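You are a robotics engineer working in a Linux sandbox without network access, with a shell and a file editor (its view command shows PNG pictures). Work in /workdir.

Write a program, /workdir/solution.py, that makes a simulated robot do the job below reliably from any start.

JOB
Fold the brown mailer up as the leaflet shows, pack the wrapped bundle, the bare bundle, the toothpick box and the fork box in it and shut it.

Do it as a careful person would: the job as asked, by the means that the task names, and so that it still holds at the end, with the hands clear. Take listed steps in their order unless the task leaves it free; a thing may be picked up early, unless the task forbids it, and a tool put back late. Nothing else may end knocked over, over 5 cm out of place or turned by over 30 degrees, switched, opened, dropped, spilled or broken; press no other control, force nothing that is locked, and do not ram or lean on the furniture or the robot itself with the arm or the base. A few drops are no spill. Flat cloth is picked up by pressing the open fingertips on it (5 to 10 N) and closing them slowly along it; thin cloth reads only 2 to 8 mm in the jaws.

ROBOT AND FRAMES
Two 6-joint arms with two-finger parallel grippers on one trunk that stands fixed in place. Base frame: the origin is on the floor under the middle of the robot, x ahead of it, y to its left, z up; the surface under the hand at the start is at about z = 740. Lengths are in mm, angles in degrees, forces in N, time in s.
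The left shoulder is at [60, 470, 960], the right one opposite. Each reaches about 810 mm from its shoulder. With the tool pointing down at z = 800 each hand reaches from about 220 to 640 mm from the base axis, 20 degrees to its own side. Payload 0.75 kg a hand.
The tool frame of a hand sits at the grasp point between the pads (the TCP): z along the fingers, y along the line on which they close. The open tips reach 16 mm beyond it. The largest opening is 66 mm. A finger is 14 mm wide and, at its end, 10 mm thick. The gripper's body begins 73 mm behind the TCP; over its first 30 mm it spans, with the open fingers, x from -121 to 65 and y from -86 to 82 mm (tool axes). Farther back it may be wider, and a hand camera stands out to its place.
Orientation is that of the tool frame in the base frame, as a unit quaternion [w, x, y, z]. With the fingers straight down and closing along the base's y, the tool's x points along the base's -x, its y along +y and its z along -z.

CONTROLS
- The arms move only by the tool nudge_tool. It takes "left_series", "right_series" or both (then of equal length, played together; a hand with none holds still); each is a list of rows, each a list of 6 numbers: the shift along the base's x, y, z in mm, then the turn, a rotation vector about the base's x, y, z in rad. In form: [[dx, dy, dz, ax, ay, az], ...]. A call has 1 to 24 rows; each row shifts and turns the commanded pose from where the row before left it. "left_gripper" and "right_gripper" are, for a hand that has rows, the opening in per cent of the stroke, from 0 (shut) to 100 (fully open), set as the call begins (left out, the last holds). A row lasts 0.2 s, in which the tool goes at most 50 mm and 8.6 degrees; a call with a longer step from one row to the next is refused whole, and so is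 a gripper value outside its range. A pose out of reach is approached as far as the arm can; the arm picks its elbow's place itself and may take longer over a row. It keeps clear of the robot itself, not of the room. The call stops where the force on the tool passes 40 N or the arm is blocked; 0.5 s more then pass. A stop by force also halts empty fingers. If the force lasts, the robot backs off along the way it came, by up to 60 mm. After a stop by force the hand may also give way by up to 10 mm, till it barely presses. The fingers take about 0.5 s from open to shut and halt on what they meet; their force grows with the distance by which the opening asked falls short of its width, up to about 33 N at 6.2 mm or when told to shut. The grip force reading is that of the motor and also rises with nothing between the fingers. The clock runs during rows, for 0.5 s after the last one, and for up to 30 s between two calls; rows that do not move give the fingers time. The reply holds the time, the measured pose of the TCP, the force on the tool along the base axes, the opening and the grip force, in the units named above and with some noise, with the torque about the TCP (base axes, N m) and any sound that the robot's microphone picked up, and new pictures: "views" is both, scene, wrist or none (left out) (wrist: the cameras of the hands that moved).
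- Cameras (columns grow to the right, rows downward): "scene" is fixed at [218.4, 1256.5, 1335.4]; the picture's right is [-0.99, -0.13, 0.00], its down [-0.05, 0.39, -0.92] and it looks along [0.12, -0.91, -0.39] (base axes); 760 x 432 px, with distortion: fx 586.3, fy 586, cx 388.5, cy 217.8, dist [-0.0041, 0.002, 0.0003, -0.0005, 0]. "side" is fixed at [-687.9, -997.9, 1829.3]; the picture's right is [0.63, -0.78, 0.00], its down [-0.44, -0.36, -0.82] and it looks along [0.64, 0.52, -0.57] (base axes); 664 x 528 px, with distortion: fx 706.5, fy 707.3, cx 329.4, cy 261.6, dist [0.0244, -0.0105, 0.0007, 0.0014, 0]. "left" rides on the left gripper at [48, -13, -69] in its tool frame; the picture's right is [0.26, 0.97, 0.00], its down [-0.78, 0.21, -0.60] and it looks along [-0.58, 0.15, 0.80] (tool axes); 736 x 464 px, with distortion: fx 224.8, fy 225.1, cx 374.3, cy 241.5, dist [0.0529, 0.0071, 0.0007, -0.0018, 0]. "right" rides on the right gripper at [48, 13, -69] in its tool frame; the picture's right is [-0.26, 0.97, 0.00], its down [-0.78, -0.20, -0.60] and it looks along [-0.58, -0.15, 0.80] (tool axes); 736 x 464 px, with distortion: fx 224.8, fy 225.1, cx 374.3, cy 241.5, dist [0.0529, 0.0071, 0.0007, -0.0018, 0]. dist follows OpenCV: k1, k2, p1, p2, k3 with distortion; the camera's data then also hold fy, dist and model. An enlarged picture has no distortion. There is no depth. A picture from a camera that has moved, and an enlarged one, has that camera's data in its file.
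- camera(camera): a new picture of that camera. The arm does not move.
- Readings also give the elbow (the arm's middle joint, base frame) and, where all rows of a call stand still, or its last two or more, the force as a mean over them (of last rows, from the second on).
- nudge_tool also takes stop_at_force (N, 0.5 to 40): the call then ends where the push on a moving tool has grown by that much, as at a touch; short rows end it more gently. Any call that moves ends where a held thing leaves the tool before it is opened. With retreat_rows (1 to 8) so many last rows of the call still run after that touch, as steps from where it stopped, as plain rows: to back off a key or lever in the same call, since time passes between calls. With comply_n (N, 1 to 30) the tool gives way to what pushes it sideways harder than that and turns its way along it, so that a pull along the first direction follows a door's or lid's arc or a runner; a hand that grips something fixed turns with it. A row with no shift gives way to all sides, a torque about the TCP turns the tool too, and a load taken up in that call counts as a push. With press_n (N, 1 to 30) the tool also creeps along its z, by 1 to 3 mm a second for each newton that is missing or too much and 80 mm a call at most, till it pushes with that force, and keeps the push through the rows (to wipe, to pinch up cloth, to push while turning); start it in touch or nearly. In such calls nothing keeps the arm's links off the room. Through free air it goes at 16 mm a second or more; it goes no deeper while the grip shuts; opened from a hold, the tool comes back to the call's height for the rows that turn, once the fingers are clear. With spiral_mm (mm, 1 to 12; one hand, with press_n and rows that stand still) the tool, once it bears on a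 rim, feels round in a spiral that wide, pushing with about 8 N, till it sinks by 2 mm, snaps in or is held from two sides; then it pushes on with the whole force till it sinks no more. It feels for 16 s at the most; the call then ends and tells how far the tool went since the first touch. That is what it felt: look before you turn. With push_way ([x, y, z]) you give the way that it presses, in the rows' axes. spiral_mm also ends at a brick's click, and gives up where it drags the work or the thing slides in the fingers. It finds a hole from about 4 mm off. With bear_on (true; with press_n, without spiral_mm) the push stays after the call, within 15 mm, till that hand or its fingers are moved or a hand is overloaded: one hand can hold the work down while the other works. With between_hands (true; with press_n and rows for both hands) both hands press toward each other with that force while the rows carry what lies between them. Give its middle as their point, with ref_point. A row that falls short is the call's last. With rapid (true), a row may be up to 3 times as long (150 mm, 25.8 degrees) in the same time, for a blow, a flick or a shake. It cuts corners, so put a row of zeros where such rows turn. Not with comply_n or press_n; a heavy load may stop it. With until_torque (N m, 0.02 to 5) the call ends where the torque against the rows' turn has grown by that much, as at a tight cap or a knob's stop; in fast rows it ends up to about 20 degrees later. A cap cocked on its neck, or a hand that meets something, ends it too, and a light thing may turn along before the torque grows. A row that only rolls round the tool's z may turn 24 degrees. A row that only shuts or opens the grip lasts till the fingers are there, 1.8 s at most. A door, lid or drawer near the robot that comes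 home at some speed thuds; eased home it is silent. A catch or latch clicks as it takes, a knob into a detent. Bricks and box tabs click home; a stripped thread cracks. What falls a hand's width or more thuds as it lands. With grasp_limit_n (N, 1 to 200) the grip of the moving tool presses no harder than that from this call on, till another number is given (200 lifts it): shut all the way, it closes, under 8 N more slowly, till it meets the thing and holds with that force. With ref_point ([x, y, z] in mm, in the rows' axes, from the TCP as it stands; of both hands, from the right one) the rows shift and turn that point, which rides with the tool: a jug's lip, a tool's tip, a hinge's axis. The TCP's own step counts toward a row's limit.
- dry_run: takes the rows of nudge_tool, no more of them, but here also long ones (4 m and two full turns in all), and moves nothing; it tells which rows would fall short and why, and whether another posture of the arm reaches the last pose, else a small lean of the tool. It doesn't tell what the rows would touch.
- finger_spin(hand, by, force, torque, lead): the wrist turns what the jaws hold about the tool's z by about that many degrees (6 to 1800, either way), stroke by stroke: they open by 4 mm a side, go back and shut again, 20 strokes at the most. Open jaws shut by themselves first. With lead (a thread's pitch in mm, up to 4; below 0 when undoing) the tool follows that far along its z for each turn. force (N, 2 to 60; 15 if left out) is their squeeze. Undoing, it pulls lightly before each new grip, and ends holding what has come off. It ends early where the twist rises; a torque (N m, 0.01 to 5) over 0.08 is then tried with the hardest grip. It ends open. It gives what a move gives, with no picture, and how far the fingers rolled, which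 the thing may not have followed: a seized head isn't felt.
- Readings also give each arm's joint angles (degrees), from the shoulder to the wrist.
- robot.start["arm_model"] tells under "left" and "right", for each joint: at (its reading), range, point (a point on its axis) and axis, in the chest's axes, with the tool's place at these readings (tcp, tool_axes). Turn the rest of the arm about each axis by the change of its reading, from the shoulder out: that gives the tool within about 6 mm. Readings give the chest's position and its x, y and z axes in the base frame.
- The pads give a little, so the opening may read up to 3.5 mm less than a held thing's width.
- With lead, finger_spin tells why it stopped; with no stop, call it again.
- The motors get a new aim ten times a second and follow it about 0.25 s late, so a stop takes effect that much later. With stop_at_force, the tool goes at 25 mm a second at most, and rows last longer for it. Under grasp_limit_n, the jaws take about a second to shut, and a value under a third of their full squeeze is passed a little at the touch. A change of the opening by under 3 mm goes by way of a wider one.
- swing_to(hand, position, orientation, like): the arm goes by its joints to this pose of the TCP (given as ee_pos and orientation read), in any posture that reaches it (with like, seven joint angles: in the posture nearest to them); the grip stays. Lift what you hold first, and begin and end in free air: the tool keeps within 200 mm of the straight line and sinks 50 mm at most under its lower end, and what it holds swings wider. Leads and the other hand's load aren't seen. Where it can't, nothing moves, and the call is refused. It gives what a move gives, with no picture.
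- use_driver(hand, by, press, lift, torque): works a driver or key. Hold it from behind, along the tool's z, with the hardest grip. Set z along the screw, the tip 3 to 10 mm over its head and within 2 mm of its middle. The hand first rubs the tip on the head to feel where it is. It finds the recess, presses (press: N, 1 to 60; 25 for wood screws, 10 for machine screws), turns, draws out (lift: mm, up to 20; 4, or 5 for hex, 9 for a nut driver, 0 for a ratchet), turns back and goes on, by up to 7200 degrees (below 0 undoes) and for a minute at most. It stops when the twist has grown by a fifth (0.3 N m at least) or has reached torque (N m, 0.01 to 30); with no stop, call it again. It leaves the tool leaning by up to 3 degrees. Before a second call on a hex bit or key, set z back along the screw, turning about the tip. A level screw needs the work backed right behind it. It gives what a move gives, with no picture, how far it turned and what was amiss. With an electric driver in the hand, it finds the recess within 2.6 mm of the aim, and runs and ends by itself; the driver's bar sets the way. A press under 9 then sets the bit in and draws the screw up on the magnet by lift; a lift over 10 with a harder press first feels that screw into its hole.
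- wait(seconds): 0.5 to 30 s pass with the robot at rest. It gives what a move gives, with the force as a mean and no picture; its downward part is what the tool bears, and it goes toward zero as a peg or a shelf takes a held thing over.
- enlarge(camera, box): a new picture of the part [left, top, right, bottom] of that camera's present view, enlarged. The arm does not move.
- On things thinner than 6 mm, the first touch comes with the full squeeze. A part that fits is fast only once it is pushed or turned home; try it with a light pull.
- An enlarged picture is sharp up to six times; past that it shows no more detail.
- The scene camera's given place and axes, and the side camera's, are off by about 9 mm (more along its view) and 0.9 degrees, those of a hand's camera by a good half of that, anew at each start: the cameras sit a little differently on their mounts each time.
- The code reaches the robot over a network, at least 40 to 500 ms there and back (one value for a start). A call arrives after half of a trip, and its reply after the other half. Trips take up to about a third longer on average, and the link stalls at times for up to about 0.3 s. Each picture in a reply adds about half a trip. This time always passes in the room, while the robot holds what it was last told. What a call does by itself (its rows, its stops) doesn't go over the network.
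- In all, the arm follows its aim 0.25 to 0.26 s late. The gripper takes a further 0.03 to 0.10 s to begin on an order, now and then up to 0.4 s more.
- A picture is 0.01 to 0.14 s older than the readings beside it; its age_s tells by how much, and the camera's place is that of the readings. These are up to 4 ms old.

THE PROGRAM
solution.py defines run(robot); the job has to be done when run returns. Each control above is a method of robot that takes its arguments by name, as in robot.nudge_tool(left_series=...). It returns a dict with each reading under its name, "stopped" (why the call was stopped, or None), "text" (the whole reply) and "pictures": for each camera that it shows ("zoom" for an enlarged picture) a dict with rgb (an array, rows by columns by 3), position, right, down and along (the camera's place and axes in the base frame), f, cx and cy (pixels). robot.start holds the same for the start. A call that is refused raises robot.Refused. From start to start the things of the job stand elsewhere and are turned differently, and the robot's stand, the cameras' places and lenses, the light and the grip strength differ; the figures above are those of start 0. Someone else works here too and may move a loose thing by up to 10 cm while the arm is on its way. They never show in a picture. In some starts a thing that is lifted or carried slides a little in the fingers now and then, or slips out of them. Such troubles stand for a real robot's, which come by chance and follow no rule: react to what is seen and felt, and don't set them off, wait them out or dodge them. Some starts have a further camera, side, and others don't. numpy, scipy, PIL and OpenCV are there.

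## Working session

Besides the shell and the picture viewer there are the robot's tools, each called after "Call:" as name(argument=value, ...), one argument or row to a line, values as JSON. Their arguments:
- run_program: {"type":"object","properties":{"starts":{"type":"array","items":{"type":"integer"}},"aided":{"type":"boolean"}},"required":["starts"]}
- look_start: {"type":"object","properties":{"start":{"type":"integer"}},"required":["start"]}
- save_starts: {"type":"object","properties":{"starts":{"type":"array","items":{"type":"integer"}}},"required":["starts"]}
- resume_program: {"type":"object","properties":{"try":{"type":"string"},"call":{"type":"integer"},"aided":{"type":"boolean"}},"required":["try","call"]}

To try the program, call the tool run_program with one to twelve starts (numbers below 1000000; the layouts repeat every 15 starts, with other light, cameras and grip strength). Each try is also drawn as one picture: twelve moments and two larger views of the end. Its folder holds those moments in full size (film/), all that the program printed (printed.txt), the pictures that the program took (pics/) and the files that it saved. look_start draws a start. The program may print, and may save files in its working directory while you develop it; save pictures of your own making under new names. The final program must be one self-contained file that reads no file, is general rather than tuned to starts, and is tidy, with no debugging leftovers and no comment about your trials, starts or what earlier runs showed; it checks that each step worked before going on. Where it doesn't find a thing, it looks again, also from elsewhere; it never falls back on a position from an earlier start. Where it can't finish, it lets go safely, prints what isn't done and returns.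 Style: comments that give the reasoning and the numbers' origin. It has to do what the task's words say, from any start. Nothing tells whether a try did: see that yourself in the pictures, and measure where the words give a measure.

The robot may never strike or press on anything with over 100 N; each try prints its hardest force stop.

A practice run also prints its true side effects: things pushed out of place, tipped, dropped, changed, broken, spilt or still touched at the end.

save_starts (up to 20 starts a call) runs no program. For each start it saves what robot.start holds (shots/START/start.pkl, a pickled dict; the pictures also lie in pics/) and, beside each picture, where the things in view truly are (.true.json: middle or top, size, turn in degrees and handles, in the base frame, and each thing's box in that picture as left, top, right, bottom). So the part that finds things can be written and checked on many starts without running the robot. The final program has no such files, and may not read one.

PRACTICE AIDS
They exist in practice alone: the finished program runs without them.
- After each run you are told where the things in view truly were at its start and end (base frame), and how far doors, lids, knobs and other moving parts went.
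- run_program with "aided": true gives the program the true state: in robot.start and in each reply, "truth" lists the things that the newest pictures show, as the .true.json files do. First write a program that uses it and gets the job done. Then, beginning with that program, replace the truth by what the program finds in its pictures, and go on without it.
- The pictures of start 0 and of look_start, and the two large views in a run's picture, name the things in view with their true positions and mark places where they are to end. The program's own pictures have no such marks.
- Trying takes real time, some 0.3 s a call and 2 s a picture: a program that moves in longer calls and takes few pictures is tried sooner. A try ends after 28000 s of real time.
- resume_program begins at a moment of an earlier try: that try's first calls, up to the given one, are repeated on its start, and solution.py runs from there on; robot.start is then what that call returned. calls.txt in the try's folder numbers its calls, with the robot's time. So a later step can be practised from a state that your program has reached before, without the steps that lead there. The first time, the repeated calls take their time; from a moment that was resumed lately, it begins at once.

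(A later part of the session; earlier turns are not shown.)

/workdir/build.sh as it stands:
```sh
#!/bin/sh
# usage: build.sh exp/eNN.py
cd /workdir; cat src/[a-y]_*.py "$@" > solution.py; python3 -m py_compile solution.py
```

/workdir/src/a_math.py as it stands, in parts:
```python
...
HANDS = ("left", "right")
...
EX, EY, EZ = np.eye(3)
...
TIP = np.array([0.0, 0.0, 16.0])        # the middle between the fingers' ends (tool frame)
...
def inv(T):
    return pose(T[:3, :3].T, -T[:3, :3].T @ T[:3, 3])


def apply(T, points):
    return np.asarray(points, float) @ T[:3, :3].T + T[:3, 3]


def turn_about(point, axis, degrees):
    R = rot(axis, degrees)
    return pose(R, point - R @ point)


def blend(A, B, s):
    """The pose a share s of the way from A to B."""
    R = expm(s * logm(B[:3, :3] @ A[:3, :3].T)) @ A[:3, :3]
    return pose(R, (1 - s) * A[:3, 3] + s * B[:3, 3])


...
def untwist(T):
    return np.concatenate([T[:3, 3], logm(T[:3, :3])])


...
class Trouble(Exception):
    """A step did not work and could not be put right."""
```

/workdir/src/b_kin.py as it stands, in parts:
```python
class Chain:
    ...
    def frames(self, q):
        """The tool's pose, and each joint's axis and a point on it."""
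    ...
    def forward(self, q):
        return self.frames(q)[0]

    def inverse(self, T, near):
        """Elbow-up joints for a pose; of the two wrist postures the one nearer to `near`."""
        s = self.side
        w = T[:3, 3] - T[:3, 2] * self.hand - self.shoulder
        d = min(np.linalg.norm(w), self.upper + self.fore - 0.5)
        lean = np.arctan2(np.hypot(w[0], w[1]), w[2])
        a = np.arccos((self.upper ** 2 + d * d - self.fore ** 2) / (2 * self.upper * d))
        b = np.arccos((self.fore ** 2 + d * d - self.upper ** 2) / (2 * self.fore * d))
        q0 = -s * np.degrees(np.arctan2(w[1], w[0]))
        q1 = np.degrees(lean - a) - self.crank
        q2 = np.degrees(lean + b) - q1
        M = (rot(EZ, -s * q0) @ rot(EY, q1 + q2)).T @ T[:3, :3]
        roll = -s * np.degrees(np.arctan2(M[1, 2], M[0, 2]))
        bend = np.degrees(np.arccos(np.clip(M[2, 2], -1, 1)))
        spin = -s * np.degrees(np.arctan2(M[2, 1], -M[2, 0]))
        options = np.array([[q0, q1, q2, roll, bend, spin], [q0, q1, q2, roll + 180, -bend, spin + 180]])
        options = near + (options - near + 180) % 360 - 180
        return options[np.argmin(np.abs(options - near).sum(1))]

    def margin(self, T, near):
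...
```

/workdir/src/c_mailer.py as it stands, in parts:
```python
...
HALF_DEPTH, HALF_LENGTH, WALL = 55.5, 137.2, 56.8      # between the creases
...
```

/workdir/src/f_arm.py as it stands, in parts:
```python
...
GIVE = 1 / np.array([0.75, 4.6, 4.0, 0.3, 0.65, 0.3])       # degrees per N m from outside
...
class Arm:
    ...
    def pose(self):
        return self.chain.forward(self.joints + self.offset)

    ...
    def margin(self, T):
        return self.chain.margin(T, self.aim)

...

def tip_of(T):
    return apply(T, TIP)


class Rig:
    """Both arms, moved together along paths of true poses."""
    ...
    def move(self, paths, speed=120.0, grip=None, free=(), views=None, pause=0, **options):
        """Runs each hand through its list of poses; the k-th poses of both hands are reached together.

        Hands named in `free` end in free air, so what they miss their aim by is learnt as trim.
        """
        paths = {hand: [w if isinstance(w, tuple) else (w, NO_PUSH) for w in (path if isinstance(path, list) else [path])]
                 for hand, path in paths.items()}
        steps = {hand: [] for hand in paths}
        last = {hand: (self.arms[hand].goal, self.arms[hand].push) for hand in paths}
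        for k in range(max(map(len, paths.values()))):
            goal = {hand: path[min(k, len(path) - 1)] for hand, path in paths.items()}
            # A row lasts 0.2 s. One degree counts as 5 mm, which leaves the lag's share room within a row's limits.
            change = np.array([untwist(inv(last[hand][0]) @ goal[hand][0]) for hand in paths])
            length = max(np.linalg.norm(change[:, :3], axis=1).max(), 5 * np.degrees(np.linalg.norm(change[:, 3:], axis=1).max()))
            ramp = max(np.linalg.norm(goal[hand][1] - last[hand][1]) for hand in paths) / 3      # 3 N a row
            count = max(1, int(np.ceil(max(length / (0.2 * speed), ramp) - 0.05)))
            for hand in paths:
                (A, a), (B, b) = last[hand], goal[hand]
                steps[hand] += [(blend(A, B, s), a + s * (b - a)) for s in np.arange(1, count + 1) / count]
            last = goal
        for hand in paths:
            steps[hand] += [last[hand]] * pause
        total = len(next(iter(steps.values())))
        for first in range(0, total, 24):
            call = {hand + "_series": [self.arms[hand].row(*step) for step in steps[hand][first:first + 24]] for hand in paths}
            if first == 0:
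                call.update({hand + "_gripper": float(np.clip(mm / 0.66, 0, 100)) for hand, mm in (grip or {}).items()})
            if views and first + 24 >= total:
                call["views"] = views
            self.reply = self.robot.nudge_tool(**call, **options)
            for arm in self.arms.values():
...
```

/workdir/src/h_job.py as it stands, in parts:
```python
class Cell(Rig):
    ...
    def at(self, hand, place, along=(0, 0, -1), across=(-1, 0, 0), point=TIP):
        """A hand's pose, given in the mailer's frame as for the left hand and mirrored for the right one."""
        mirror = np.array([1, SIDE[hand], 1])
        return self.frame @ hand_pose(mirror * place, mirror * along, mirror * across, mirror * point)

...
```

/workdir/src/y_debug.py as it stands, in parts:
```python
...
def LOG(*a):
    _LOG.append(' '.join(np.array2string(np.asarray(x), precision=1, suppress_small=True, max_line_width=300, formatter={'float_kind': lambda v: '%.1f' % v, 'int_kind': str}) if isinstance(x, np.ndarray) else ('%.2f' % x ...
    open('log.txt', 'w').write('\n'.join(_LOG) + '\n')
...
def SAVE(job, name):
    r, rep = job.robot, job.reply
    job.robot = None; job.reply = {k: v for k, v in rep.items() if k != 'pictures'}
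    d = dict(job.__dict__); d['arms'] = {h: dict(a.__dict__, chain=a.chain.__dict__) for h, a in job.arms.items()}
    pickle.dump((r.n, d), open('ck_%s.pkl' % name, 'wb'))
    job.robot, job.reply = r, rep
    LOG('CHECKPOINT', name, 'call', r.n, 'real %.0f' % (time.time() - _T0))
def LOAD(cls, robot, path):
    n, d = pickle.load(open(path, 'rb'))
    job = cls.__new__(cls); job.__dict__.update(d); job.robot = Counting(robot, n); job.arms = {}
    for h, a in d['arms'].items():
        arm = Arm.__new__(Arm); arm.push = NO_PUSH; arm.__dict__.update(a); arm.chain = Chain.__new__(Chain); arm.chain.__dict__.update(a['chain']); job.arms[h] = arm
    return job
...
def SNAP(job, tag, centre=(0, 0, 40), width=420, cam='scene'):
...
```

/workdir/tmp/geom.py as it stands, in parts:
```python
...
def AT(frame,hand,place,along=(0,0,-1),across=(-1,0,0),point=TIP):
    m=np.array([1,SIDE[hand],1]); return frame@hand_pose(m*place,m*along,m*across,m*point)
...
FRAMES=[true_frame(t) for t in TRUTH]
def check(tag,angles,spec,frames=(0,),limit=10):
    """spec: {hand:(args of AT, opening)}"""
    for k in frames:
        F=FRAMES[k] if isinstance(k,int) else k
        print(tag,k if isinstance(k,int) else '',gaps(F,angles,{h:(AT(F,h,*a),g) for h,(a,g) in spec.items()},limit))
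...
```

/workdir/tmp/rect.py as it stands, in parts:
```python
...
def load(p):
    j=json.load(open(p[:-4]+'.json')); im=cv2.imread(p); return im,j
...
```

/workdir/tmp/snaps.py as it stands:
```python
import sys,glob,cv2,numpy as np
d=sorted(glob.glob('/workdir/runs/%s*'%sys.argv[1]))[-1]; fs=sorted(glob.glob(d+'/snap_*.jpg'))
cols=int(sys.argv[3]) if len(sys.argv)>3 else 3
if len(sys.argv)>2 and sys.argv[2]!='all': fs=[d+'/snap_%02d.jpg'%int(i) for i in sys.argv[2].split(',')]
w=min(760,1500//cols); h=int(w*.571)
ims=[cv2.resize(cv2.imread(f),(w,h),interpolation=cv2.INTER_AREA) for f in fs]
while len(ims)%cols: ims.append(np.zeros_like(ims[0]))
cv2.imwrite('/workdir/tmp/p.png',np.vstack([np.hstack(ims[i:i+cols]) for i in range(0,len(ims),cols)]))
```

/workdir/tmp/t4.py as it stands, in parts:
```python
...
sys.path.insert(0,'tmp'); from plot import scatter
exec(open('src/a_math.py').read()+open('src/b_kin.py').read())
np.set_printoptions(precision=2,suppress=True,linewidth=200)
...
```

View /workdir/start0/pics/000_scene.png

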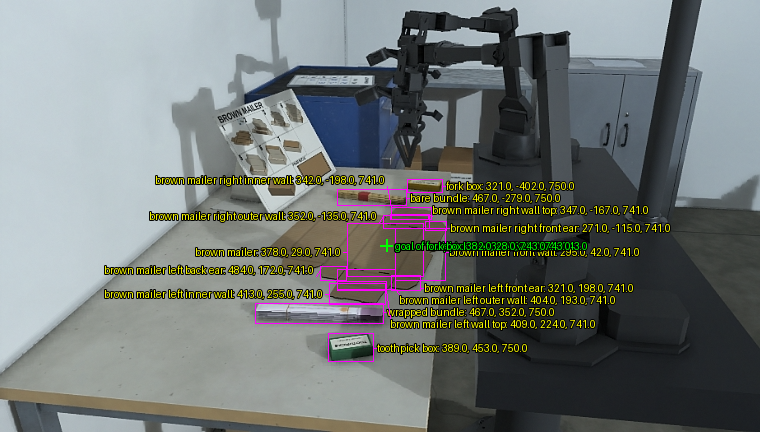

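```bash
cd /workdir; cat > tmp/t18.py <<'E'
exec(open('/workdir/tmp/geom.py').read())
print(CH['left'].range, CH['left'].shoulder, CH['left'].upper, CH['left'].fore, CH['left'].hand, Q0)
F=FRAMES[4]
q=Q0['left']
for ac in ((-1,0,0),(0,1,0),(1,0,0)):
    T=AT(F,'left',(-120,25,40),(0,0,-1),ac); q=CH['left'].inverse(T,q); print(ac,q)
E
python3 tmp/t18.py; cat shots/4/pics/000_scene.true.json | python3 -c "
import json,sys
for t in json.load(sys.stdin)['things'][:4]: print(t)"
```

```text
[[-175.  175.]
 [-104.   70.]
 [   2.  178.]
 [-175.  175.]
 [-105.  126.]
 [-175.  175.]] [ 60. 470. 960.] 305.811069126021 300.00503329110995 199.71534743228924 {'left': array([51.1, 13. , 83.1,  0.1, 84.6, 51. ]), 'right': array([52.1, 18. , 67.3,  0. , 95.5, 52.1])}
(-1, 0, 0) [ 60.98  28.85 102.52   0.    48.63  51.64]
(0, 1, 0) [ 60.98  28.85 102.52   0.    48.63 -38.36]
(1, 0, 0) [  60.98   28.85  102.52    0.     48.63 -128.36]
{'name': 'brown mailer', 'centre': [379.0, 57.0, 741.0], 'size': [274.0, 111.0, 3.0], 'yaw': -99.0, 'tilt': 0, 'foot_top_z': [740.0, 743.0], 'box': [269, 181, 336, 247]}
{'name': 'wrapped bundle', 'centre': [453.0, 365.0, 750.0], 'size': [26.0, 240.0, 20.0], 'yaw': -85.0, 'tilt': 0, 'foot_top_z': [740.0, 760.0], 'box': [266, 139, 366, 161]}
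{'name': 'brown mailer inside', 'top': [383.0, 56.0, 743.0], 'size': [230.0, 84.0], 'yaw': -99.0}
{'name': 'bare bundle', 'centre': [526.0, -305.0, 750.0], 'size': [25.0, 205.0, 20.0], 'yaw': -96.0, 'tilt': 0, 'foot_top_z': [740.0, 760.0], 'box': [370, 280, 514, 314]}
```

```bash
cd /workdir; python3 - <<'E'
p='src/b_kin.py'; s=open(p).read()
s=s.replace("""        options = near + (options - near + 180) % 360 - 180
        return options[np.argmin(np.abs(options - near).sum(1))]
""","""        options = (options + 180) % 360 - 180
        outside = np.maximum(self.range[:, 0] - options, options - self.range[:, 1]).clip(0).sum(1)
        return options[np.argmin(np.abs(options - near).sum(1) + 20 * outside)]

    def between(self, a, b, s):
        \"\"\"A share s of the way from joints a to b: the tips go straight, and the wrist turns as its ranges allow.\"\"\"
        A, B = self.forward(a), self.forward(b)
        R = (self.forward(a + s * (b - a)) if np.abs(b - a).max() > 60 else blend(A, B, s))[:3, :3]
        return pose(R, (1 - s) * tip_of(A) + s * tip_of(B) - R @ TIP)
""")
open(p,'w').write(s)
p='src/f_arm.py'; s=open(p).read()
old=s[s.index("        last = {hand: (self.arms[hand].goal"):s.index("        total = len(")]
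new='''        last = {hand: (self.arms[hand].aim + self.arms[hand].offset, self.arms[hand].push) for hand in paths}
        for k in range(max(map(len, paths.values()))):
            goal, rows = {}, 1
            for hand, path in paths.items():
                chain, (T, push), (q, pushed) = self.arms[hand].chain, path[min(k, len(path) - 1)], last[hand]
                if chain.margin(T, q) < 0:
                    raise Trouble(f"the {hand} arm does not reach far enough")
                goal[hand] = chain.inverse(T, q), push
                # A row lasts 0.2 s. One degree counts as 5 mm, which leaves the lag's share room within a row's limits.
                change = untwist(inv(chain.forward(q)) @ T)
                turn = max(np.degrees(np.linalg.norm(change[3:])), np.abs(goal[hand][0] - q)[3:].max() * 0.8)
                rows = max(rows, max(np.linalg.norm(change[:3]), 5 * turn) / (0.2 * speed), np.linalg.norm(push - pushed) / 3)
            count = int(np.ceil(rows - 0.05))
            for hand in paths:
                (a, push_a), (b, push_b) = last[hand], goal[hand]
                steps[hand] += [(self.arms[hand].chain.between(a, b, s), push_a + s * (push_b - push_a))
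                                for s in np.arange(1, count + 1) / count]
            last = goal
        for hand in paths:
            steps[hand] += [steps[hand][-1]] * pause
'''
s=s.replace(old,new)
s=s.replace('''def tip_of(T):
    return apply(T, TIP)


''','')
open(p,'w').write(s)
p='src/a_math.py'; s=open(p).read()
s=s.replace('''def turn_about(''','''def tip_of(T):
    return apply(T, TIP)


def turn_about(''')
open(p,'w').write(s)
E
cat > exp/e14.py <<'E'


def run(robot):
    j=LOAD(Cell,robot,'/workdir/runs/007_start4/ck_survey.pkl'); JERR[0]=1
    E=np.array([7,0,16.]); X,Y,Z=j.frame[:3,:3].T
    P=lambda x,z:j.at('left',(x,25,z),(0,0,-1),(1,0,0),E)
    hold=lambda z:j.at('right',(40,0,z),(0,-0.8,-1),(-1,0,0),(0,9.5,16))
    def mv(*a,**k):
        r=j.move(*a,**k)
        if r['stopped'] or 'out of reach' in r['text']: SNAP(j,'stop',(-20,0,60),450); raise Trouble('stop')
    try:
        mv({'left':P(-120,90)},grip={'left':0})
        mv({'left':P(-120,40),'right':hold(30)},grip={'left':0,'right':0},free=HANDS)
        mv({'left':P(-120,5),'right':hold(8)},speed=40,free=HANDS)
        mv({'left':P(-119,0),'right':hold(3)},speed=10)
        mv({'left':(P(-119,0),-1*Z),'right':(hold(3),-18*Z)},speed=10)
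        SNAP(j,'down',(-20,0,60),450)
        def arc(a,n,t=0):
            c,s=np.cos(np.radians(a)),np.sin(np.radians(a))
            return P(-HALF_DEPTH-56.5*c,56.5*s),n*X+t*Z
        mv({'left':(P(-112,0),-1*Z)},speed=10)
        mv({'left':arc(0,4)},speed=10)
        mv({'left':arc(5,4,1)},speed=10)
        mv({'left':[P(-112,5),P(-117,5),P(-117,0)]},speed=15)
        mv({'left':(P(-112,0),-1*Z)},speed=10)
        mv({'left':arc(0,5)},speed=10)
        for A in ((4,8),(12,16),(20,25),(30,35,40),(45,50)):
            mv({'left':[arc(a,5 if a<35 else 4,min(a/6,3)) for a in A]},speed=15)
        SNAP(j,'50',(-60,0,40),350)
        SAVE(j,'a')
    except Trouble as e: LOG('TROUBLE',e)
E
./build.sh exp/e14.py
```

```text
(no output)
```

Call:
resume_program(
  try="007_start4",
  call=6,
  aided=true,
)

```text
start 4: the program ran to its end; ended at 39 s after 10 calls; force stops 1, the hardest at 40 N; side effects: none; picture: runs/019_start4/film.png
truly, at the start (base frame, mm): brown mailer middle [379.0, 57.0, 741.0], turned -99.0 degrees; wrapped bundle middle [453.0, 365.0, 750.0], turned -85.0 degrees; brown mailer inside top [383.0, 56.0, 743.0], turned -99.0 degrees; bare bundle middle [526.0, -305.0, 750.0], turned -96.0 degrees; toothpick box middle [355.0, 471.0, 750.0], turned -35.0 degrees; fork box middle [414.0, -402.0, 750.0], turned -6.0 degrees; brown mailer right wall top middle [347.0, -138.0, 741.0], turned to 0.0 degrees (shut 90.0, open 0.0); brown mailer right inner wall middle [342.0, -169.0, 741.0], turned to 0.0 degrees (shut 90.0, open 0.0); brown mailer right outer wall middle [352.0, -107.0, 741.0], turned to 0.0 degrees (shut 90.0, open 0.0); brown mailer left front ear middle [323.0, 226.0, 741.0], turned to -0.0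 degrees (shut 90.0, open 0.0); brown mailer left outer wall middle [406.0, 221.0, 741.0], turned to 0.0 degrees (shut 90.0, open 0.0); brown mailer right front ear middle [272.0, -86.0, 741.0], turned to -0.0 degrees (shut 90.0, open 0.0); brown mailer left wall top middle [411.0, 252.0, 741.0], turned to 0.0 degrees (shut 90.0, open 0.0); brown mailer left inner wall middle [416.0, 283.0, 741.0], turned to 0.0 degrees (shut 90.0, open 0.0); brown mailer right back ear middle [435.0, -113.0, 741.0], turned to 0.0 degrees (shut 90.0, open 0.0); brown mailer left back ear middle [486.0, 200.0, 741.0], turned to 0.0 degrees (shut 90.0, open 0.0)
truly, at the end (base frame, mm): brown mailer middle [382.0, 53.0, 742.0], turned -101.0 degrees; wrapped bundle middle [453.0, 365.0, 750.0], turned -85.0 degrees; brown mailer inside top [386.0, 52.0, 743.0], turned -101.0 degrees; bare bundle middle [526.0, -305.0, 750.0], turned -96.0 degrees; toothpick box middle [355.0, 471.0, 750.0], turned -35.0 degrees; fork box middle [414.0, -402.0, 750.0], turned -6.0 degrees; brown mailer front wall middle [300.0, 69.0, 742.0], turned to 0.0 degrees (shut 90.0, open 0.0); brown mailer back wall middle [465.0, 36.0, 742.0], turned to 0.1 degrees (shut 90.0, open 0.0); brown mailer lid middle [546.0, 21.0, 742.0], turned to -0.2 degrees (shut 90.0, open 0.0); brown mailer left front ear middle [332.0, 224.0, 742.0], turned to 0.0 degrees (shut 90.0, open 0.0); brown mailer left back ear middle [494.0, 192.0, 742.0], turned to 0.4 degrees (shut 90.0, open 0.0); brown mailer right back ear middle [433.0, -119.0, 742.0], turned to 0.2 degrees (shut 90.0, open 0.0); brown mailer left outer wall middle [414.0, 216.0, 742.0], turned to 0.2 degrees (shut 90.0, open 0.0); brown mailer right outer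 wall middle [350.0, -110.0, 742.0], turned to 0.4 degrees (shut 90.0, open 0.0); brown mailer right front ear middle [271.0, -87.0, 742.0], turned to 0.0 degrees (shut 90.0, open 0.0); brown mailer left lid wing middle [575.0, 165.0, 742.0], turned to 0.0 degrees (shut 90.0, open 0.0)
truly, parts that move: brown mailer right wall top turns from 90 (shut) to 0 (open) degrees: 0 at the start, 0 to 0 on the way, 0 at the end; brown mailer right inner wall turns from 90 (shut) to 0 (open) degrees: 0 at the start, 0 to 0 on the way, 0 at the end; brown mailer right outer wall turns from 90 (shut) to 0 (open) degrees: 0 at the start, 0 to 0.4 on the way, 0.4 at the end; brown mailer left front ear turns from 90 (shut) to 0 (open) degrees: -0 at the start, -0 to -0 on the way, 0 at the end; brown mailer left outer wall turns from 90 (shut) to 0 (open) degrees: 0 at the start, 0 to 0.2 on the way, 0.2 at the end; brown mailer right front ear turns from 90 (shut) to 0 (open) degrees: -0 at the start, -0 to -0 on the way, 0 at the end; brown mailer left wall top turns from 90 (shut) to 0 (open) degrees: 0 at the start, 0 to 0 on the way, 0 at the end; brown mailer left inner wall turns from 90 (shut) to 0 (open) degrees: 0 at the start, 0 to 0 on the way, 0 at the end
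```

```bash
cd /workdir; cat runs/019*/log.txt; python3 tmp/snaps.py 019 all 2
```

```text
  #7 t=26.0 L [-99.7 59.0 94.9] err [-0.2 2.1 -1.1] F [7 -8 -1] [-1 -4 9 -2 -9 0]  | 379,57,741/-9/0
  #8 t=28.6 L [-126.9 27.2 88.1] err [0.1 2.2 -1.9] F [1 -2 3] [-3 -2 7 3 -7 -6]  | 379,57,741/-9/0
  #9 t=31.1 L [-126.3 25.4 39.4] err [0.7 0.4 -0.6] F [1 -2 5] R [40.9 7.2 37.8] err [0.9 -0.2 1.9] F [-10 -11 5] [-2 -2 5 2 -8 -7] [-1 -1 -2 -3 3 -2]  | 379,57,741/-9/0
  #10 t=32.8 L [-127.1 25.8 4.7] err [-0.1 0.8 -0.3] F [-1 3 5] R [40.9 8.3 15.1] err [0.9 0.9 1.1] F [-9 -10 5] [-1 -1 2 2 -2 -6] [-1 0 -1 6 0 -4]  | 379,57,741/-9/0
  #11 t=34.0 L [-127.4 26.3 0.3] err [-1.4 1.3 0.3] F [-9 15 10] R [40.9 8.4 9.5] err [0.9 1.0 0.6] F [-8 -9 6] [0 -1 1 2 3 -5] [-1 1 -3 3 1 -2]  | 379,57,741/-9/0
  #12 t=35.9 L [-127.3 26.1 0.2] err [-1.3 1.1 0.2] F [-4 10 10] R [40.4 5.9 7.5] err [0.4 -1.5 -1.4] F [5 7 14] [0 -1 1 2 3 -5] [0 2 -6 -21 8 7]  | 378,54,741/-9/0
SNAP 1 down  | 378,54,741/-9/0
  #14 t=37.6 L [-124.2 24.8 0.3] err [-5.2 -0.2 0.3] F [-11 12 11] [6 -3 5 -1 1 4]  | 378,54,741/-9/0
  #15 t=38.9 L [-114.5 27.2 0.2] err [4.5 2.2 0.2] F [4 -4 1] [-5 1 -3 -6 1 0] STOPPED stopped in row 2 (right hand): the force on the tool passed its limit at 40 N (the readings are from after the stop); the commanded pose is now the measured one Lback_ear=0.4 Router=0.4 | 382,53,742/-11/0
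SNAP 2 stop Lback_ear=0.4 Router=0.4 | 382,53,742/-11/0
TROUBLE stop
```

View /workdir/tmp/p.png

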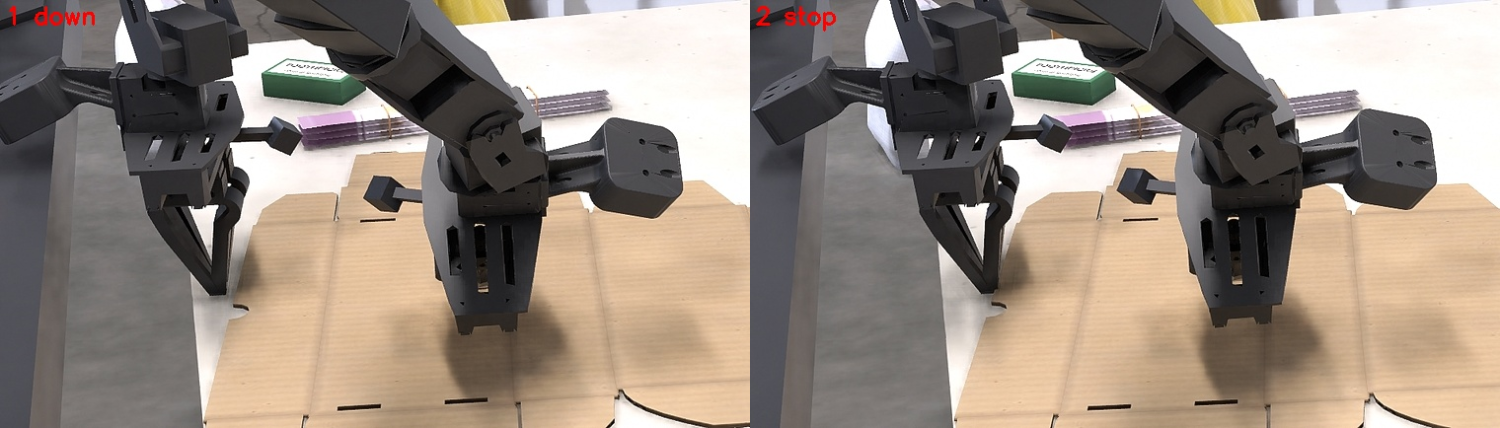

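```bash
cd /workdir; cat runs/019*/calls.txt | cut -c1-250 | tail -5; ls runs/019*
```

```text
12 35.9 s nudge_tool
13 36.0 s enlarge
14 37.6 s nudge_tool
15 38.9 s nudge_tool
16 39.0 s enlarge
calls.txt
film
film.png
log.txt
pics
printed.txt
snap_01.jpg
snap_02.jpg
solution.py
```

```bash
cd /workdir; cat > exp/e14.py <<'E'


def run(robot):
    j=LOAD(Cell,robot,'/workdir/runs/007_start4/ck_survey.pkl'); JERR[0]=1
    E=np.array([7,0,16.]); X,Y,Z=j.frame[:3,:3].T
    P=lambda x,z:j.at('left',(x,25,z),(0,0,-1),(1,0,0),E)
    hold=lambda z:j.at('right',(40,-25,z),(0,-0.7,-1),(-1,0,0),(0,9.5,16))
    def mv(*a,**k):
        r=j.move(*a,**k)
        if r['stopped'] or 'out of reach' in r['text']: SNAP(j,'stop',(-20,0,60),450); raise Trouble('stop')
        return r
    try:
        mv({'left':P(-120,90)},grip={'left':0})
        mv({'left':P(-120,40),'right':hold(30)},grip={'left':0,'right':0},free=HANDS)
        mv({'left':P(-120,5),'right':hold(8)},speed=40,free=HANDS)
        mv({'left':P(-119,2),'right':hold(3)},speed=10)
        r=mv({'right':hold(3)},pause=8,press_n=12,bear_on=True,push_way=[0,0,-1]); LOG(r['text'])
        SNAP(j,'down',(-20,0,60),450)
        def arc(a,n,t=0):
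            c,s=np.cos(np.radians(a)),np.sin(np.radians(a))
            return P(-HALF_DEPTH-56.5*c,56.5*s+0.7),n*X+t*Z
        def rl(): a=j.arms['right']; LOG('     holder',apply(inv(j.frame),tip_of(a.pose)),a.force)
        mv({'left':P(-113,0.7)},speed=10); rl()
        mv({'left':arc(0,1.5)},speed=10); rl()
        mv({'left':arc(0,3)},speed=10); rl()
        mv({'left':arc(5,3,1)},speed=10); rl()
        mv({'left':[P(-112,5),P(-117,5),P(-117,0.7)]},speed=15)
        mv({'left':P(-113,0.7)},speed=10)
        mv({'left':arc(0,3)},speed=10); rl()
        for A in ((4,8),(12,16),(20,25),(30,35,40),(45,50)):
            mv({'left':[arc(a,3,min(a/6,3)) for a in A]},speed=15); rl()
        SNAP(j,'50',(-60,0,40),350)
        SAVE(j,'a')
    except Trouble as e: LOG('TROUBLE',e)
E
./build.sh exp/e14.py
```

```text
(no output)
```

Call:
resume_program(
  try="007_start4",
  call=6,
  aided=true,
)

```text
start 4: the program ran to its end; ended at 53 s after 20 calls; force stops 0; side effects: sample box is still touched; picture: runs/020_start4/film.png
truly, at the start (base frame, mm): brown mailer middle [379.0, 57.0, 741.0], turned -99.0 degrees; wrapped bundle middle [453.0, 365.0, 750.0], turned -85.0 degrees; brown mailer inside top [383.0, 56.0, 743.0], turned -99.0 degrees; bare bundle middle [526.0, -305.0, 750.0], turned -96.0 degrees; toothpick box middle [355.0, 471.0, 750.0], turned -35.0 degrees; fork box middle [414.0, -402.0, 750.0], turned -6.0 degrees; brown mailer right wall top middle [347.0, -138.0, 741.0], turned to 0.0 degrees (shut 90.0, open 0.0); brown mailer right inner wall middle [342.0, -169.0, 741.0], turned to 0.0 degrees (shut 90.0, open 0.0); brown mailer right outer wall middle [352.0, -107.0, 741.0], turned to 0.0 degrees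 (shut 90.0, open 0.0); brown mailer left front ear middle [323.0, 226.0, 741.0], turned to -0.0 degrees (shut 90.0, open 0.0); brown mailer left outer wall middle [406.0, 221.0, 741.0], turned to 0.0 degrees (shut 90.0, open 0.0); brown mailer right front ear middle [272.0, -86.0, 741.0], turned to -0.0 degrees (shut 90.0, open 0.0); brown mailer left wall top middle [411.0, 252.0, 741.0], turned to 0.0 degrees (shut 90.0, open 0.0); brown mailer left inner wall middle [416.0, 283.0, 741.0], turned to 0.0 degrees (shut 90.0, open 0.0); brown mailer right back ear middle [435.0, -113.0, 741.0], turned to 0.0 degrees (shut 90.0, open 0.0); brown mailer left back ear middle [486.0, 200.0, 741.0], turned to 0.0 degrees (shut 90.0, open 0.0)
truly, at the end (base frame, mm): brown mailer middle [389.0, 64.0, 741.0], turned -100.0 degrees; wrapped bundle middle [453.0, 365.0, 750.0], turned -85.0 degrees; brown mailer inside top [392.0, 64.0, 743.0], turned -100.0 degrees; bare bundle middle [526.0, -305.0, 750.0], turned -96.0 degrees; toothpick box middle [355.0, 471.0, 750.0], turned -35.0 degrees; fork box middle [414.0, -402.0, 750.0], turned -6.0 degrees; brown mailer back wall middle [471.0, 50.0, 741.0], turned to 0.0 degrees (shut 90.0, open 0.0); brown mailer front wall middle [306.0, 78.0, 742.0], turned to 0.6 degrees (shut 90.0, open 0.0); brown mailer lid middle [553.0, 36.0, 742.0], turned to -0.0 degrees (shut 90.0, open 0.0); brown mailer left back ear middle [497.0, 206.0, 742.0], turned to 0.0 degrees (shut 90.0, open 0.0); brown mailer left outer wall middle [416.0, 228.0, 742.0], turned to 0.3 degrees (shut 90.0, open 0.0); brown mailer left front ear middle [334.0, 234.0, 742.0], turned to 0.0 degrees (shut 90.0, open 0.0); brown mailer left lid wing middle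 [578.0, 181.0, 742.0], turned to 0.0 degrees (shut 90.0, open 0.0); brown mailer left wall top middle [422.0, 259.0, 742.0], turned to -0.0 degrees (shut 90.0, open 0.0); brown mailer right back ear middle [443.0, -106.0, 742.0], turned to 0.0 degrees (shut 90.0, open 0.0); brown mailer right front ear middle [280.0, -78.0, 742.0], turned to 0.0 degrees (shut 90.0, open 0.0)
truly, parts that move: brown mailer right wall top turns from 90 (shut) to 0 (open) degrees: 0 at the start, 0 to 0 on the way, 0 at the end; brown mailer right inner wall turns from 90 (shut) to 0 (open) degrees: 0 at the start, 0 to 0 on the way, 0 at the end; brown mailer right outer wall turns from 90 (shut) to 0 (open) degrees: 0 at the start, 0 to 0 on the way, 0 at the end; brown mailer left front ear turns from 90 (shut) to 0 (open) degrees: -0 at the start, -0 to -0 on the way, 0 at the end; brown mailer left outer wall turns from 90 (shut) to 0 (open) degrees: 0 at the start, 0 to 0.3 on the way, 0.3 at the end; brown mailer right front ear turns from 90 (shut) to 0 (open) degrees: -0 at the start, -0 to -0 on the way, 0 at the end; brown mailer left wall top turns from 90 (shut) to 0 (open) degrees: 0 at the start, 0 to 0 on the way, -0 at the end; brown mailer left inner wall turns from 90 (shut) to 0 (open) degrees: 0 at the start, 0 to 0 on the way, 0 at the end
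```

```bash
cd /workdir; cat runs/020*/log.txt | tail -n +4; python3 tmp/snaps.py 020 all 2
```

```text
  #10 t=32.7 L [-127.3 25.8 4.5] err [-0.3 0.8 -0.5] F [-1 2 5] R [41.9 33.7 14.7] err [1.9 0.9 1.3] F [-10 -14 4] [0 -1 3 -1 -3 0] [-1 2 -6 0 3 2]  | 379,57,741/-9/0
  #11 t=34.0 L [-127.2 25.3 1.4] err [-1.2 0.3 -0.6] F [-6 8 5] R [43.0 34.5 11.4] err [3.0 1.7 3.0] F [-8 -10 4] [0 0 1 3 -1 -6] [-2 0 -5 3 0 -3]  | 379,57,741/-9/0
  #12 t=36.4 R [45.3 40.0 8.1] err [5.3 7.3 -0.4] F [-9 -14 16] [-2 11 -14 16 -14 -17]  | 383,63,741/-10/0
time_s: 36.4
left_ee_pos: [257.8, 102.4, 757.8]
left_orientation: [-0.004, 0.995, -0.097, 0.01]
left_ft_force: [-3.0, 5.6, 4.9]
left_mean force: [-4.18, 7.04, 4.66]
left_torque: [0.28, 0.07, -0.02]
left_opening: 0.0
left_gripper_force: 22.8
left_joint angles: [62.3, 33.2, 0.0, 104.4, -1.9, 42.2, -127.5]
left_elbow: [159.2, 283.3, 1177.5]
right_ee_pos: [417.9, 87.9, 755.8]
right_orientation: [0.04, 0.064, 0.952, 0.298]
right_ft_force: [-9.1, -14.2, 16.5]
right_mean force: [-8.8, -12.76, 12.33]
right_still pressing with: 12
right_torque: [-0.27, 0.22, 0.14]
right_opening: 0.0
right_gripper_force: 23.5
right_joint angles: [53.1, 60.6, 0.0, 56.4, 26.4, 33.7, 42.4]
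right_elbow: [234.7, -238.6, 1053.2]
right joints allow a turn about the tool's z of: [130.0, -210.0]
chest position: [-0.4, -0.2, 959.9]
chest axes: [[1.0, 0.0, 0.0002], [0.0, 1.0, 0.0001], [-0.0002, -0.0001, 1.0]]
SNAP 1 down  | 383,63,741/-10/0
  #14 t=38.1 L [-119.5 24.8 0.8] err [0.5 -0.2 0.1] F [-4 9 3] [-1 -1 2 3 -4 -3]  | 383,63,741/-10/0
     holder [45.5 40.5 8.0] [-9.2 -13.6 16.3]
  #15 t=39.0 L [-115.1 27.1 0.7] err [3.9 2.1 0.0] F [-9 10 5] [-5 0 -1 -3 -1 1]  | 383,63,741/-10/0
     holder [46.2 41.3 8.2] [-8.2 -11.1 15.4]
  #16 t=39.9 L [-113.3 28.2 0.6] err [5.7 3.2 -0.1] F [-10 10 5] [-7 1 -3 -6 1 2]  | 385,64,742/-10/0
     holder [47.1 41.8 8.5] [-5.7 -9.4 13.3]
  #17 t=41.2 L [-105.2 29.4 9.1] err [13.6 4.4 3.5] F [0 1 -7] [-14 -2 -5 -10 -3 -2] front=1.4 Louter=0.3 | 388,64,741/-10/0
     holder [48.8 42.3 8.4] [-6.6 -10.3 14.8]
  #18 t=43.0 L [-123.7 23.9 1.4] err [0.3 -1.1 0.7] F [0 -3 5] [-1 0 -1 3 0 -1] front=1.4 Louter=0.3 | 388,64,741/-10/0
  #19 t=44.1 L [-119.8 25.0 0.9] err [0.2 -0.0 0.2] F [-6 9 3] [-2 -1 2 4 -3 -3] front=1.4 Louter=0.3 | 388,64,741/-10/0
  #20 t=44.9 L [-110.7 27.5 1.4] err [8.3 2.5 0.7] F [-9 10 4] [-9 1 -4 -6 -1 -1] front=0.7 Louter=0.3 | 388,64,741/-10/0
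     holder [49.0 42.4 8.2] [-6.3 -8.6 14.1]
  #21 t=46.4 L [-103.6 28.0 12.6] err [14.8 3.0 4.1] F [0 -1 -8] [-15 -4 -3 -8 -9 -5] front=0.7 Louter=0.3 | 388,64,741/-10/0
     holder [49.3 42.5 8.3] [-4.9 -7.8 14.4]
  #22 t=47.8 L [-100.8 27.9 22.4] err [16.0 2.9 6.1] F [0 0 -7] [-16 -5 -7 -8 -4 -8] front=0.7 Louter=0.3 | 388,64,741/-10/0
     holder [49.2 42.3 8.3] [-4.6 -7.4 13.9]
  #23 t=49.3 L [-97.6 28.3 30.5] err [16.1 3.3 5.9] F [-2 0 -7] [-15 -5 -5 -12 -7 -3] front=0.7 Louter=0.3 | 388,64,741/-10/0
     holder [49.2 42.4 8.3] [-4.8 -8.4 14.6]
  #24 t=51.1 L [-89.6 27.8 43.6] err [16.1 2.8 6.6] F [-1 0 -7] [-15 -5 -6 -9 -7 -5] front=0.7 Louter=0.3 | 388,64,741/-10/0
     holder [49.2 42.4 8.3] [-4.2 -7.1 13.7]
  #25 t=52.6 L [-83.0 28.3 50.7] err [15.9 3.3 6.8] F [0 -1 -7] [-15 -6 -4 -9 -9 -6] front=0.6 Louter=0.3 | 388,64,741/-10/0
     holder [49.2 42.4 8.2] [-3.3 -6.6 13.8]
SNAP 2 50 front=0.6 Louter=0.3 | 389,64,741/-10/0
CHECKPOINT a call 26 real 38
```

```bash
cd /workdir; cat > tmp/t19.py <<'E'
exec(open('/workdir/tmp/geom.py').read())
F=FRAMES[4]
for tag,args,f in (('019',((40,0,3),(0,-0.8,-1),(-1,0,0),(0,9.5,16)),18),('020',((40,-25,3),(0,-0.7,-1),(-1,0,0),(0,9.5,16)),12)):
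    T=AT(F,'right',*args); q=CH['right'].inverse(T,Q0['right']); T,ax,pt=CH['right'].frames(q)
    J=np.cross(ax,tip_of(T)-pt)/1000
    eff=J@(-f*EZ); print(tag,q,'effort',eff,'FF deg',eff*GIVE)
    C=J.T@np.diag(np.radians(GIVE))@J*1000; C=F[:3,:3].T@C@F[:3,:3]; print(C); print(np.linalg.inv(C))
E
python3 tmp/t19.py; grep -n "stop" runs/019*/printed.txt | head
```

```text
019 [49.43 53.16 72.48 45.05 27.23 22.98] effort [ 0.   11.43  6.46 -1.02  0.95 -0.  ] FF deg [ 0.    2.48  1.62 -3.41  1.46 -0.  ]
[[ 9.13 -3.14  0.7 ]
 [-3.14  2.6   1.22]
 [ 0.7   1.22  2.35]]
[[ 0.37  0.66 -0.45]
 [ 0.66  1.69 -1.07]
 [-0.45 -1.07  1.11]]
020 [51.4  58.34 59.83 29.97 34.13 39.83] effort [ 0.    7.91  4.47 -0.64  0.95  0.  ] FF deg [ 0.    1.72  1.12 -2.13  1.46  0.  ]
[[ 9.73 -3.37  0.62]
 [-3.37  2.84  1.39]
 [ 0.62  1.39  2.59]]
[[ 0.33  0.59 -0.39]
 [ 0.59  1.52 -0.96]
 [-0.39 -0.96  1.  ]]
```

```bash
cd /workdir; cat > tmp/t20.py <<'E'
exec(open('/workdir/tmp/geom.py').read())
E=np.array([7,0,16.])
for a,x,z,lean in ((0,-112,0,0),(30,-104,28,0),(50,-92,43,0),(70,-72,42,5),(90,-57,41,10),(110,-42,41,15),(125,-32,36,15),(135,-22,34,15)):
    s=np.tan(np.radians(lean))
    check(a,{'front':a},{'right':(((x,25,z),(s,0,-1),(1,0,0),E),0),'left':(((45,-25,3),(0,0,-1),(-1,0,0)),0)},(4,))
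E
python3 tmp/t20.py
```

```text
0 4 R: fing+/front 0, fing-/front 0, d405/stand 8 | L: 
30 4 R: fing+/front 0, fing-/front 0 | L: 
50 4 R: fing+/front 0, fing-/front 0 | L:  | hands cube/cube 20
70 4 R: fing+/front 0, fing-/front 0 | L:  | hands cube/cube 18
90 4 R: fing+/front 0, fing-/front 0 | L:  | hands cube/cube 20
110 4 R: fing+/front 0, fing-/front 0 | L:  | hands wrist/cube 17
125 4 R: fing+/front 1, fing-/front 1 | L:  | hands wrist/cube 8
135 4 R: fing+/front 0, fing-/front 0 | L:  | hands cube/fing+ 1
```

```bash
cd /workdir; cat >> src/y_debug.py <<'E'

def MV(j,*a,**k):
    r=j.move(*a,**k)
    if r['stopped'] or 'out of reach' in r['text']: SNAP(j,'stop',(-20,0,60),450); raise Trouble('stop')
    return r
def run(robot):
    try: go(robot)
    except Trouble as e: LOG('TROUBLE',e)
E
cat > exp/e15.py <<'E'


def go(robot):
    j=LOAD(Cell,robot,'/workdir/runs/007_start4/ck_survey.pkl'); JERR[0]=0
    E=np.array([7,0,16.]); X,Y,Z=j.frame[:3,:3].T
    P=lambda x,z,lean=0:j.at('right',(x,25,z),(np.tan(np.radians(lean)),0,-1),(1,0,0),E)
    hold=lambda z:j.at('left',(45,-25,z))
    mv=lambda *a,**k:MV(j,*a,**k)
    mv({'right':P(-120,90)},grip={'right':0})
    mv({'right':P(-120,40),'left':hold(30)},grip={'left':0,'right':0},free=HANDS)
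    mv({'right':P(-120,5),'left':hold(8)},speed=40,free=HANDS)
    H=lambda n:(hold(3),-10*Z-n*X)
    mv({'right':P(-119,1),'left':[hold(3),H(0)]},speed=10)
    def arc(a,n,t=0):
        c,s=np.cos(np.radians(a)),np.sin(np.radians(a))
        return P(-HALF_DEPTH-56.5*c,56.5*s+0.3),n*X+t*Z
    mv({'right':P(-112,0.3)},speed=10)
    mv({'right':arc(0,2),'left':H(1.5)},speed=10)
    mv({'right':arc(0,4),'left':H(3)},speed=10)
    mv({'right':arc(3,4,0.5),'left':H(3)},speed=10)
    mv({'right':arc(6,4,1),'left':H(3)},speed=10)
    mv({'right':[P(-112,5),P(-117,5),P(-117,0.3)],'left':H(0)},speed=15)
    mv({'right':P(-112,0.3)},speed=10)
    mv({'right':arc(0,4),'left':H(3)},speed=10)
    for A in ((4,8),(12,16),(20,25),(30,35,40),(45,50)):
        mv({'right':[arc(a,4,min(a/6,3)) for a in A]},speed=15)
    SNAP(j,'50',(-60,0,40),350)
    SAVE(j,'a')
E
./build.sh exp/e15.py
```

```text
(no output)
```

Call:
resume_program(
  try="007_start4",
  call=6,
  aided=true,
)

```text
start 4: the program ran to its end; ended at 39 s after 9 calls; force stops 0; side effects: sample box is still touched; sample box front is still touched; picture: runs/021_start4/film.png
truly, at the start (base frame, mm): brown mailer middle [379.0, 57.0, 741.0], turned -99.0 degrees; wrapped bundle middle [453.0, 365.0, 750.0], turned -85.0 degrees; brown mailer inside top [383.0, 56.0, 743.0], turned -99.0 degrees; bare bundle middle [526.0, -305.0, 750.0], turned -96.0 degrees; toothpick box middle [355.0, 471.0, 750.0], turned -35.0 degrees; fork box middle [414.0, -402.0, 750.0], turned -6.0 degrees; brown mailer right wall top middle [347.0, -138.0, 741.0], turned to 0.0 degrees (shut 90.0, open 0.0); brown mailer right inner wall middle [342.0, -169.0, 741.0], turned to 0.0 degrees (shut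 90.0, open 0.0); brown mailer right outer wall middle [352.0, -107.0, 741.0], turned to 0.0 degrees (shut 90.0, open 0.0); brown mailer left front ear middle [323.0, 226.0, 741.0], turned to -0.0 degrees (shut 90.0, open 0.0); brown mailer left outer wall middle [406.0, 221.0, 741.0], turned to 0.0 degrees (shut 90.0, open 0.0); brown mailer right front ear middle [272.0, -86.0, 741.0], turned to -0.0 degrees (shut 90.0, open 0.0); brown mailer left wall top middle [411.0, 252.0, 741.0], turned to 0.0 degrees (shut 90.0, open 0.0); brown mailer left inner wall middle [416.0, 283.0, 741.0], turned to 0.0 degrees (shut 90.0, open 0.0); brown mailer right back ear middle [435.0, -113.0, 741.0], turned to 0.0 degrees (shut 90.0, open 0.0); brown mailer left back ear middle [486.0, 200.0, 741.0], turned to 0.0 degrees (shut 90.0, open 0.0)
truly, at the end (base frame, mm): brown mailer middle [379.0, 57.0, 741.0], turned -99.0 degrees; wrapped bundle middle [453.0, 365.0, 750.0], turned -85.0 degrees; brown mailer inside top [383.0, 56.0, 743.0], turned -99.0 degrees; bare bundle middle [526.0, -305.0, 750.0], turned -96.0 degrees; toothpick box middle [355.0, 471.0, 750.0], turned -35.0 degrees; fork box middle [414.0, -402.0, 750.0], turned -6.0 degrees; brown mailer front wall middle [297.0, 70.0, 742.0], turned to -0.0 degrees (shut 90.0, open 0.0); brown mailer back wall middle [462.0, 43.0, 741.0], turned to 0.0 degrees (shut 90.0, open 0.0); brown mailer lid middle [544.0, 30.0, 742.0], turned to -0.0 degrees (shut 90.0, open 0.0); brown mailer right front ear middle [272.0, -86.0, 742.0], turned to 0.0 degrees (shut 90.0, open 0.0); brown mailer right back ear middle [435.0, -113.0, 741.0], turned to 0.0 degrees (shut 90.0, open 0.0); brown mailer right outer wall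 middle [352.0, -107.0, 741.0], turned to 0.0 degrees (shut 90.0, open 0.0); brown mailer right lid wing middle [520.0, -115.0, 742.0], turned to 0.0 degrees (shut 90.0, open 0.0); brown mailer right wall top middle [347.0, -138.0, 742.0], turned to -0.0 degrees (shut 90.0, open 0.0); brown mailer left front ear middle [324.0, 226.0, 742.0], turned to -0.0 degrees (shut 90.0, open 0.0); brown mailer left back ear middle [487.0, 199.0, 742.0], turned to 0.0 degrees (shut 90.0, open 0.0)
truly, parts that move: brown mailer right wall top turns from 90 (shut) to 0 (open) degrees: 0 at the start, 0 to 0 on the way, -0 at the end; brown mailer right inner wall turns from 90 (shut) to 0 (open) degrees: 0 at the start, 0 to 0 on the way, 0 at the end; brown mailer right outer wall turns from 90 (shut) to 0 (open) degrees: 0 at the start, 0 to 0 on the way, 0 at the end; brown mailer left front ear turns from 90 (shut) to 0 (open) degrees: -0 at the start, -0 to -0 on the way, -0 at the end; brown mailer left outer wall turns from 90 (shut) to 0 (open) degrees: 0 at the start, 0 to 0 on the way, 0 at the end; brown mailer right front ear turns from 90 (shut) to 0 (open) degrees: -0 at the start, -0 to -0 on the way, 0 at the end; brown mailer left wall top turns from 90 (shut) to 0 (open) degrees: 0 at the start, 0 to 0 on the way, 0 at the end; brown mailer left inner wall turns from 90 (shut) to 0 (open) degrees: 0 at the start, 0 to 0 on the way, 0 at the end
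```

```bash
cd /workdir; cat runs/021*/log.txt | tail -n +3; python3 tmp/snaps.py 021 all 2
```

```text
  #9 t=31.4 R [-127.9 -24.1 40.0] err [-0.9 0.9 -0.0] F [0 2 4] L [45.2 -24.8 31.7] err [0.2 0.2 1.7] F [-12 16 2]  | 379,57,741/-9/0
  #10 t=33.1 R [-128.7 -26.7 3.5] err [-1.7 -1.7 -1.5] F [-3 -10 4] L [44.5 -24.6 8.3] err [-0.5 0.4 0.3] F [2 -1 4]  | 379,57,741/-9/0
  #11 t=35.2 R [-127.6 -24.1 2.2] err [-1.6 0.9 1.2] F [-3 -6 8] L [44.7 -24.7 2.6] err [-0.3 0.3 -0.4] F [-10 14 12]  | 379,57,741/-9/0
  #12 t=36.6 R [-119.9 -22.7 2.4] err [-0.9 2.3 2.1] F [-9 -19 4]  | 379,57,741/-9/0
  #13 t=37.5 R [-119.9 -22.7 2.3] err [-0.9 2.3 2.0] F [-16 -19 6] L [44.6 -24.9 2.8] err [-0.4 0.1 -0.2] F [-6 13 9]  | 379,57,741/-9/0
  #14 t=38.4 R [-119.6 -22.7 2.1] err [-0.6 2.3 1.8] F [-20 -18 4] L [44.5 -25.1 2.8] err [-0.5 -0.1 -0.2] F [11 -2 11]  | 379,57,741/-9/0 right hand out of reach, approached as far as the arm can: row 1 (row 1: the arm would meet the other arm; short by 8.0 mm and 1.0 degrees)
SNAP 1 stop  | 379,57,741/-9/0
TROUBLE stop
```

```bash
cd /workdir
cat > exp/e15.py <<'E'


def go(robot):
    j=LOAD(Cell,robot,'/workdir/runs/007_start4/ck_survey.pkl'); JERR[0]=0
    E=np.array([7,0,16.]); X,Y,Z=j.frame[:3,:3].T
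    P=lambda x,z,lean=0:j.at('right',(x,35,z),(np.tan(np.radians(lean)),0,-1),(1,0,0),E)
    hold=lambda z:j.at('left',(85,25,z))
    mv=lambda *a,**k:MV(j,*a,**k)
    mv({'right':P(-120,90)},grip={'right':0})
    mv({'right':P(-120,40),'left':hold(30)},grip={'left':0,'right':0},free=HANDS)
    mv({'right':P(-120,5),'left':hold(8)},speed=40,free=HANDS)
    H=lambda n:(hold(3),-12*Z-n*X)
    mv({'right':[P(-118,0),(P(-118,0),-2*Z)],'left':[hold(3),H(0)]},speed=10)
    def arc(a,n,t=0):
        c,s=np.cos(np.radians(a)),np.sin(np.radians(a))
        return P(HALF_DEPTH-167.5*c,167.5*s),n*X+t*Z
    mv({'right':(P(-112,0),-1*Z)},speed=10)
    mv({'right':arc(0,3,-0.5),'left':H(1.5)},speed=10)
    for A in (1,2,4,7,10,15,20):
        mv({'right':arc(A,3,min(A/15,1))},speed=15)
    SNAP(j,'20',(-20,0,60),450)
    SAVE(j,'a')
E
./build.sh exp/e15.py
```

```text
(no output)
```

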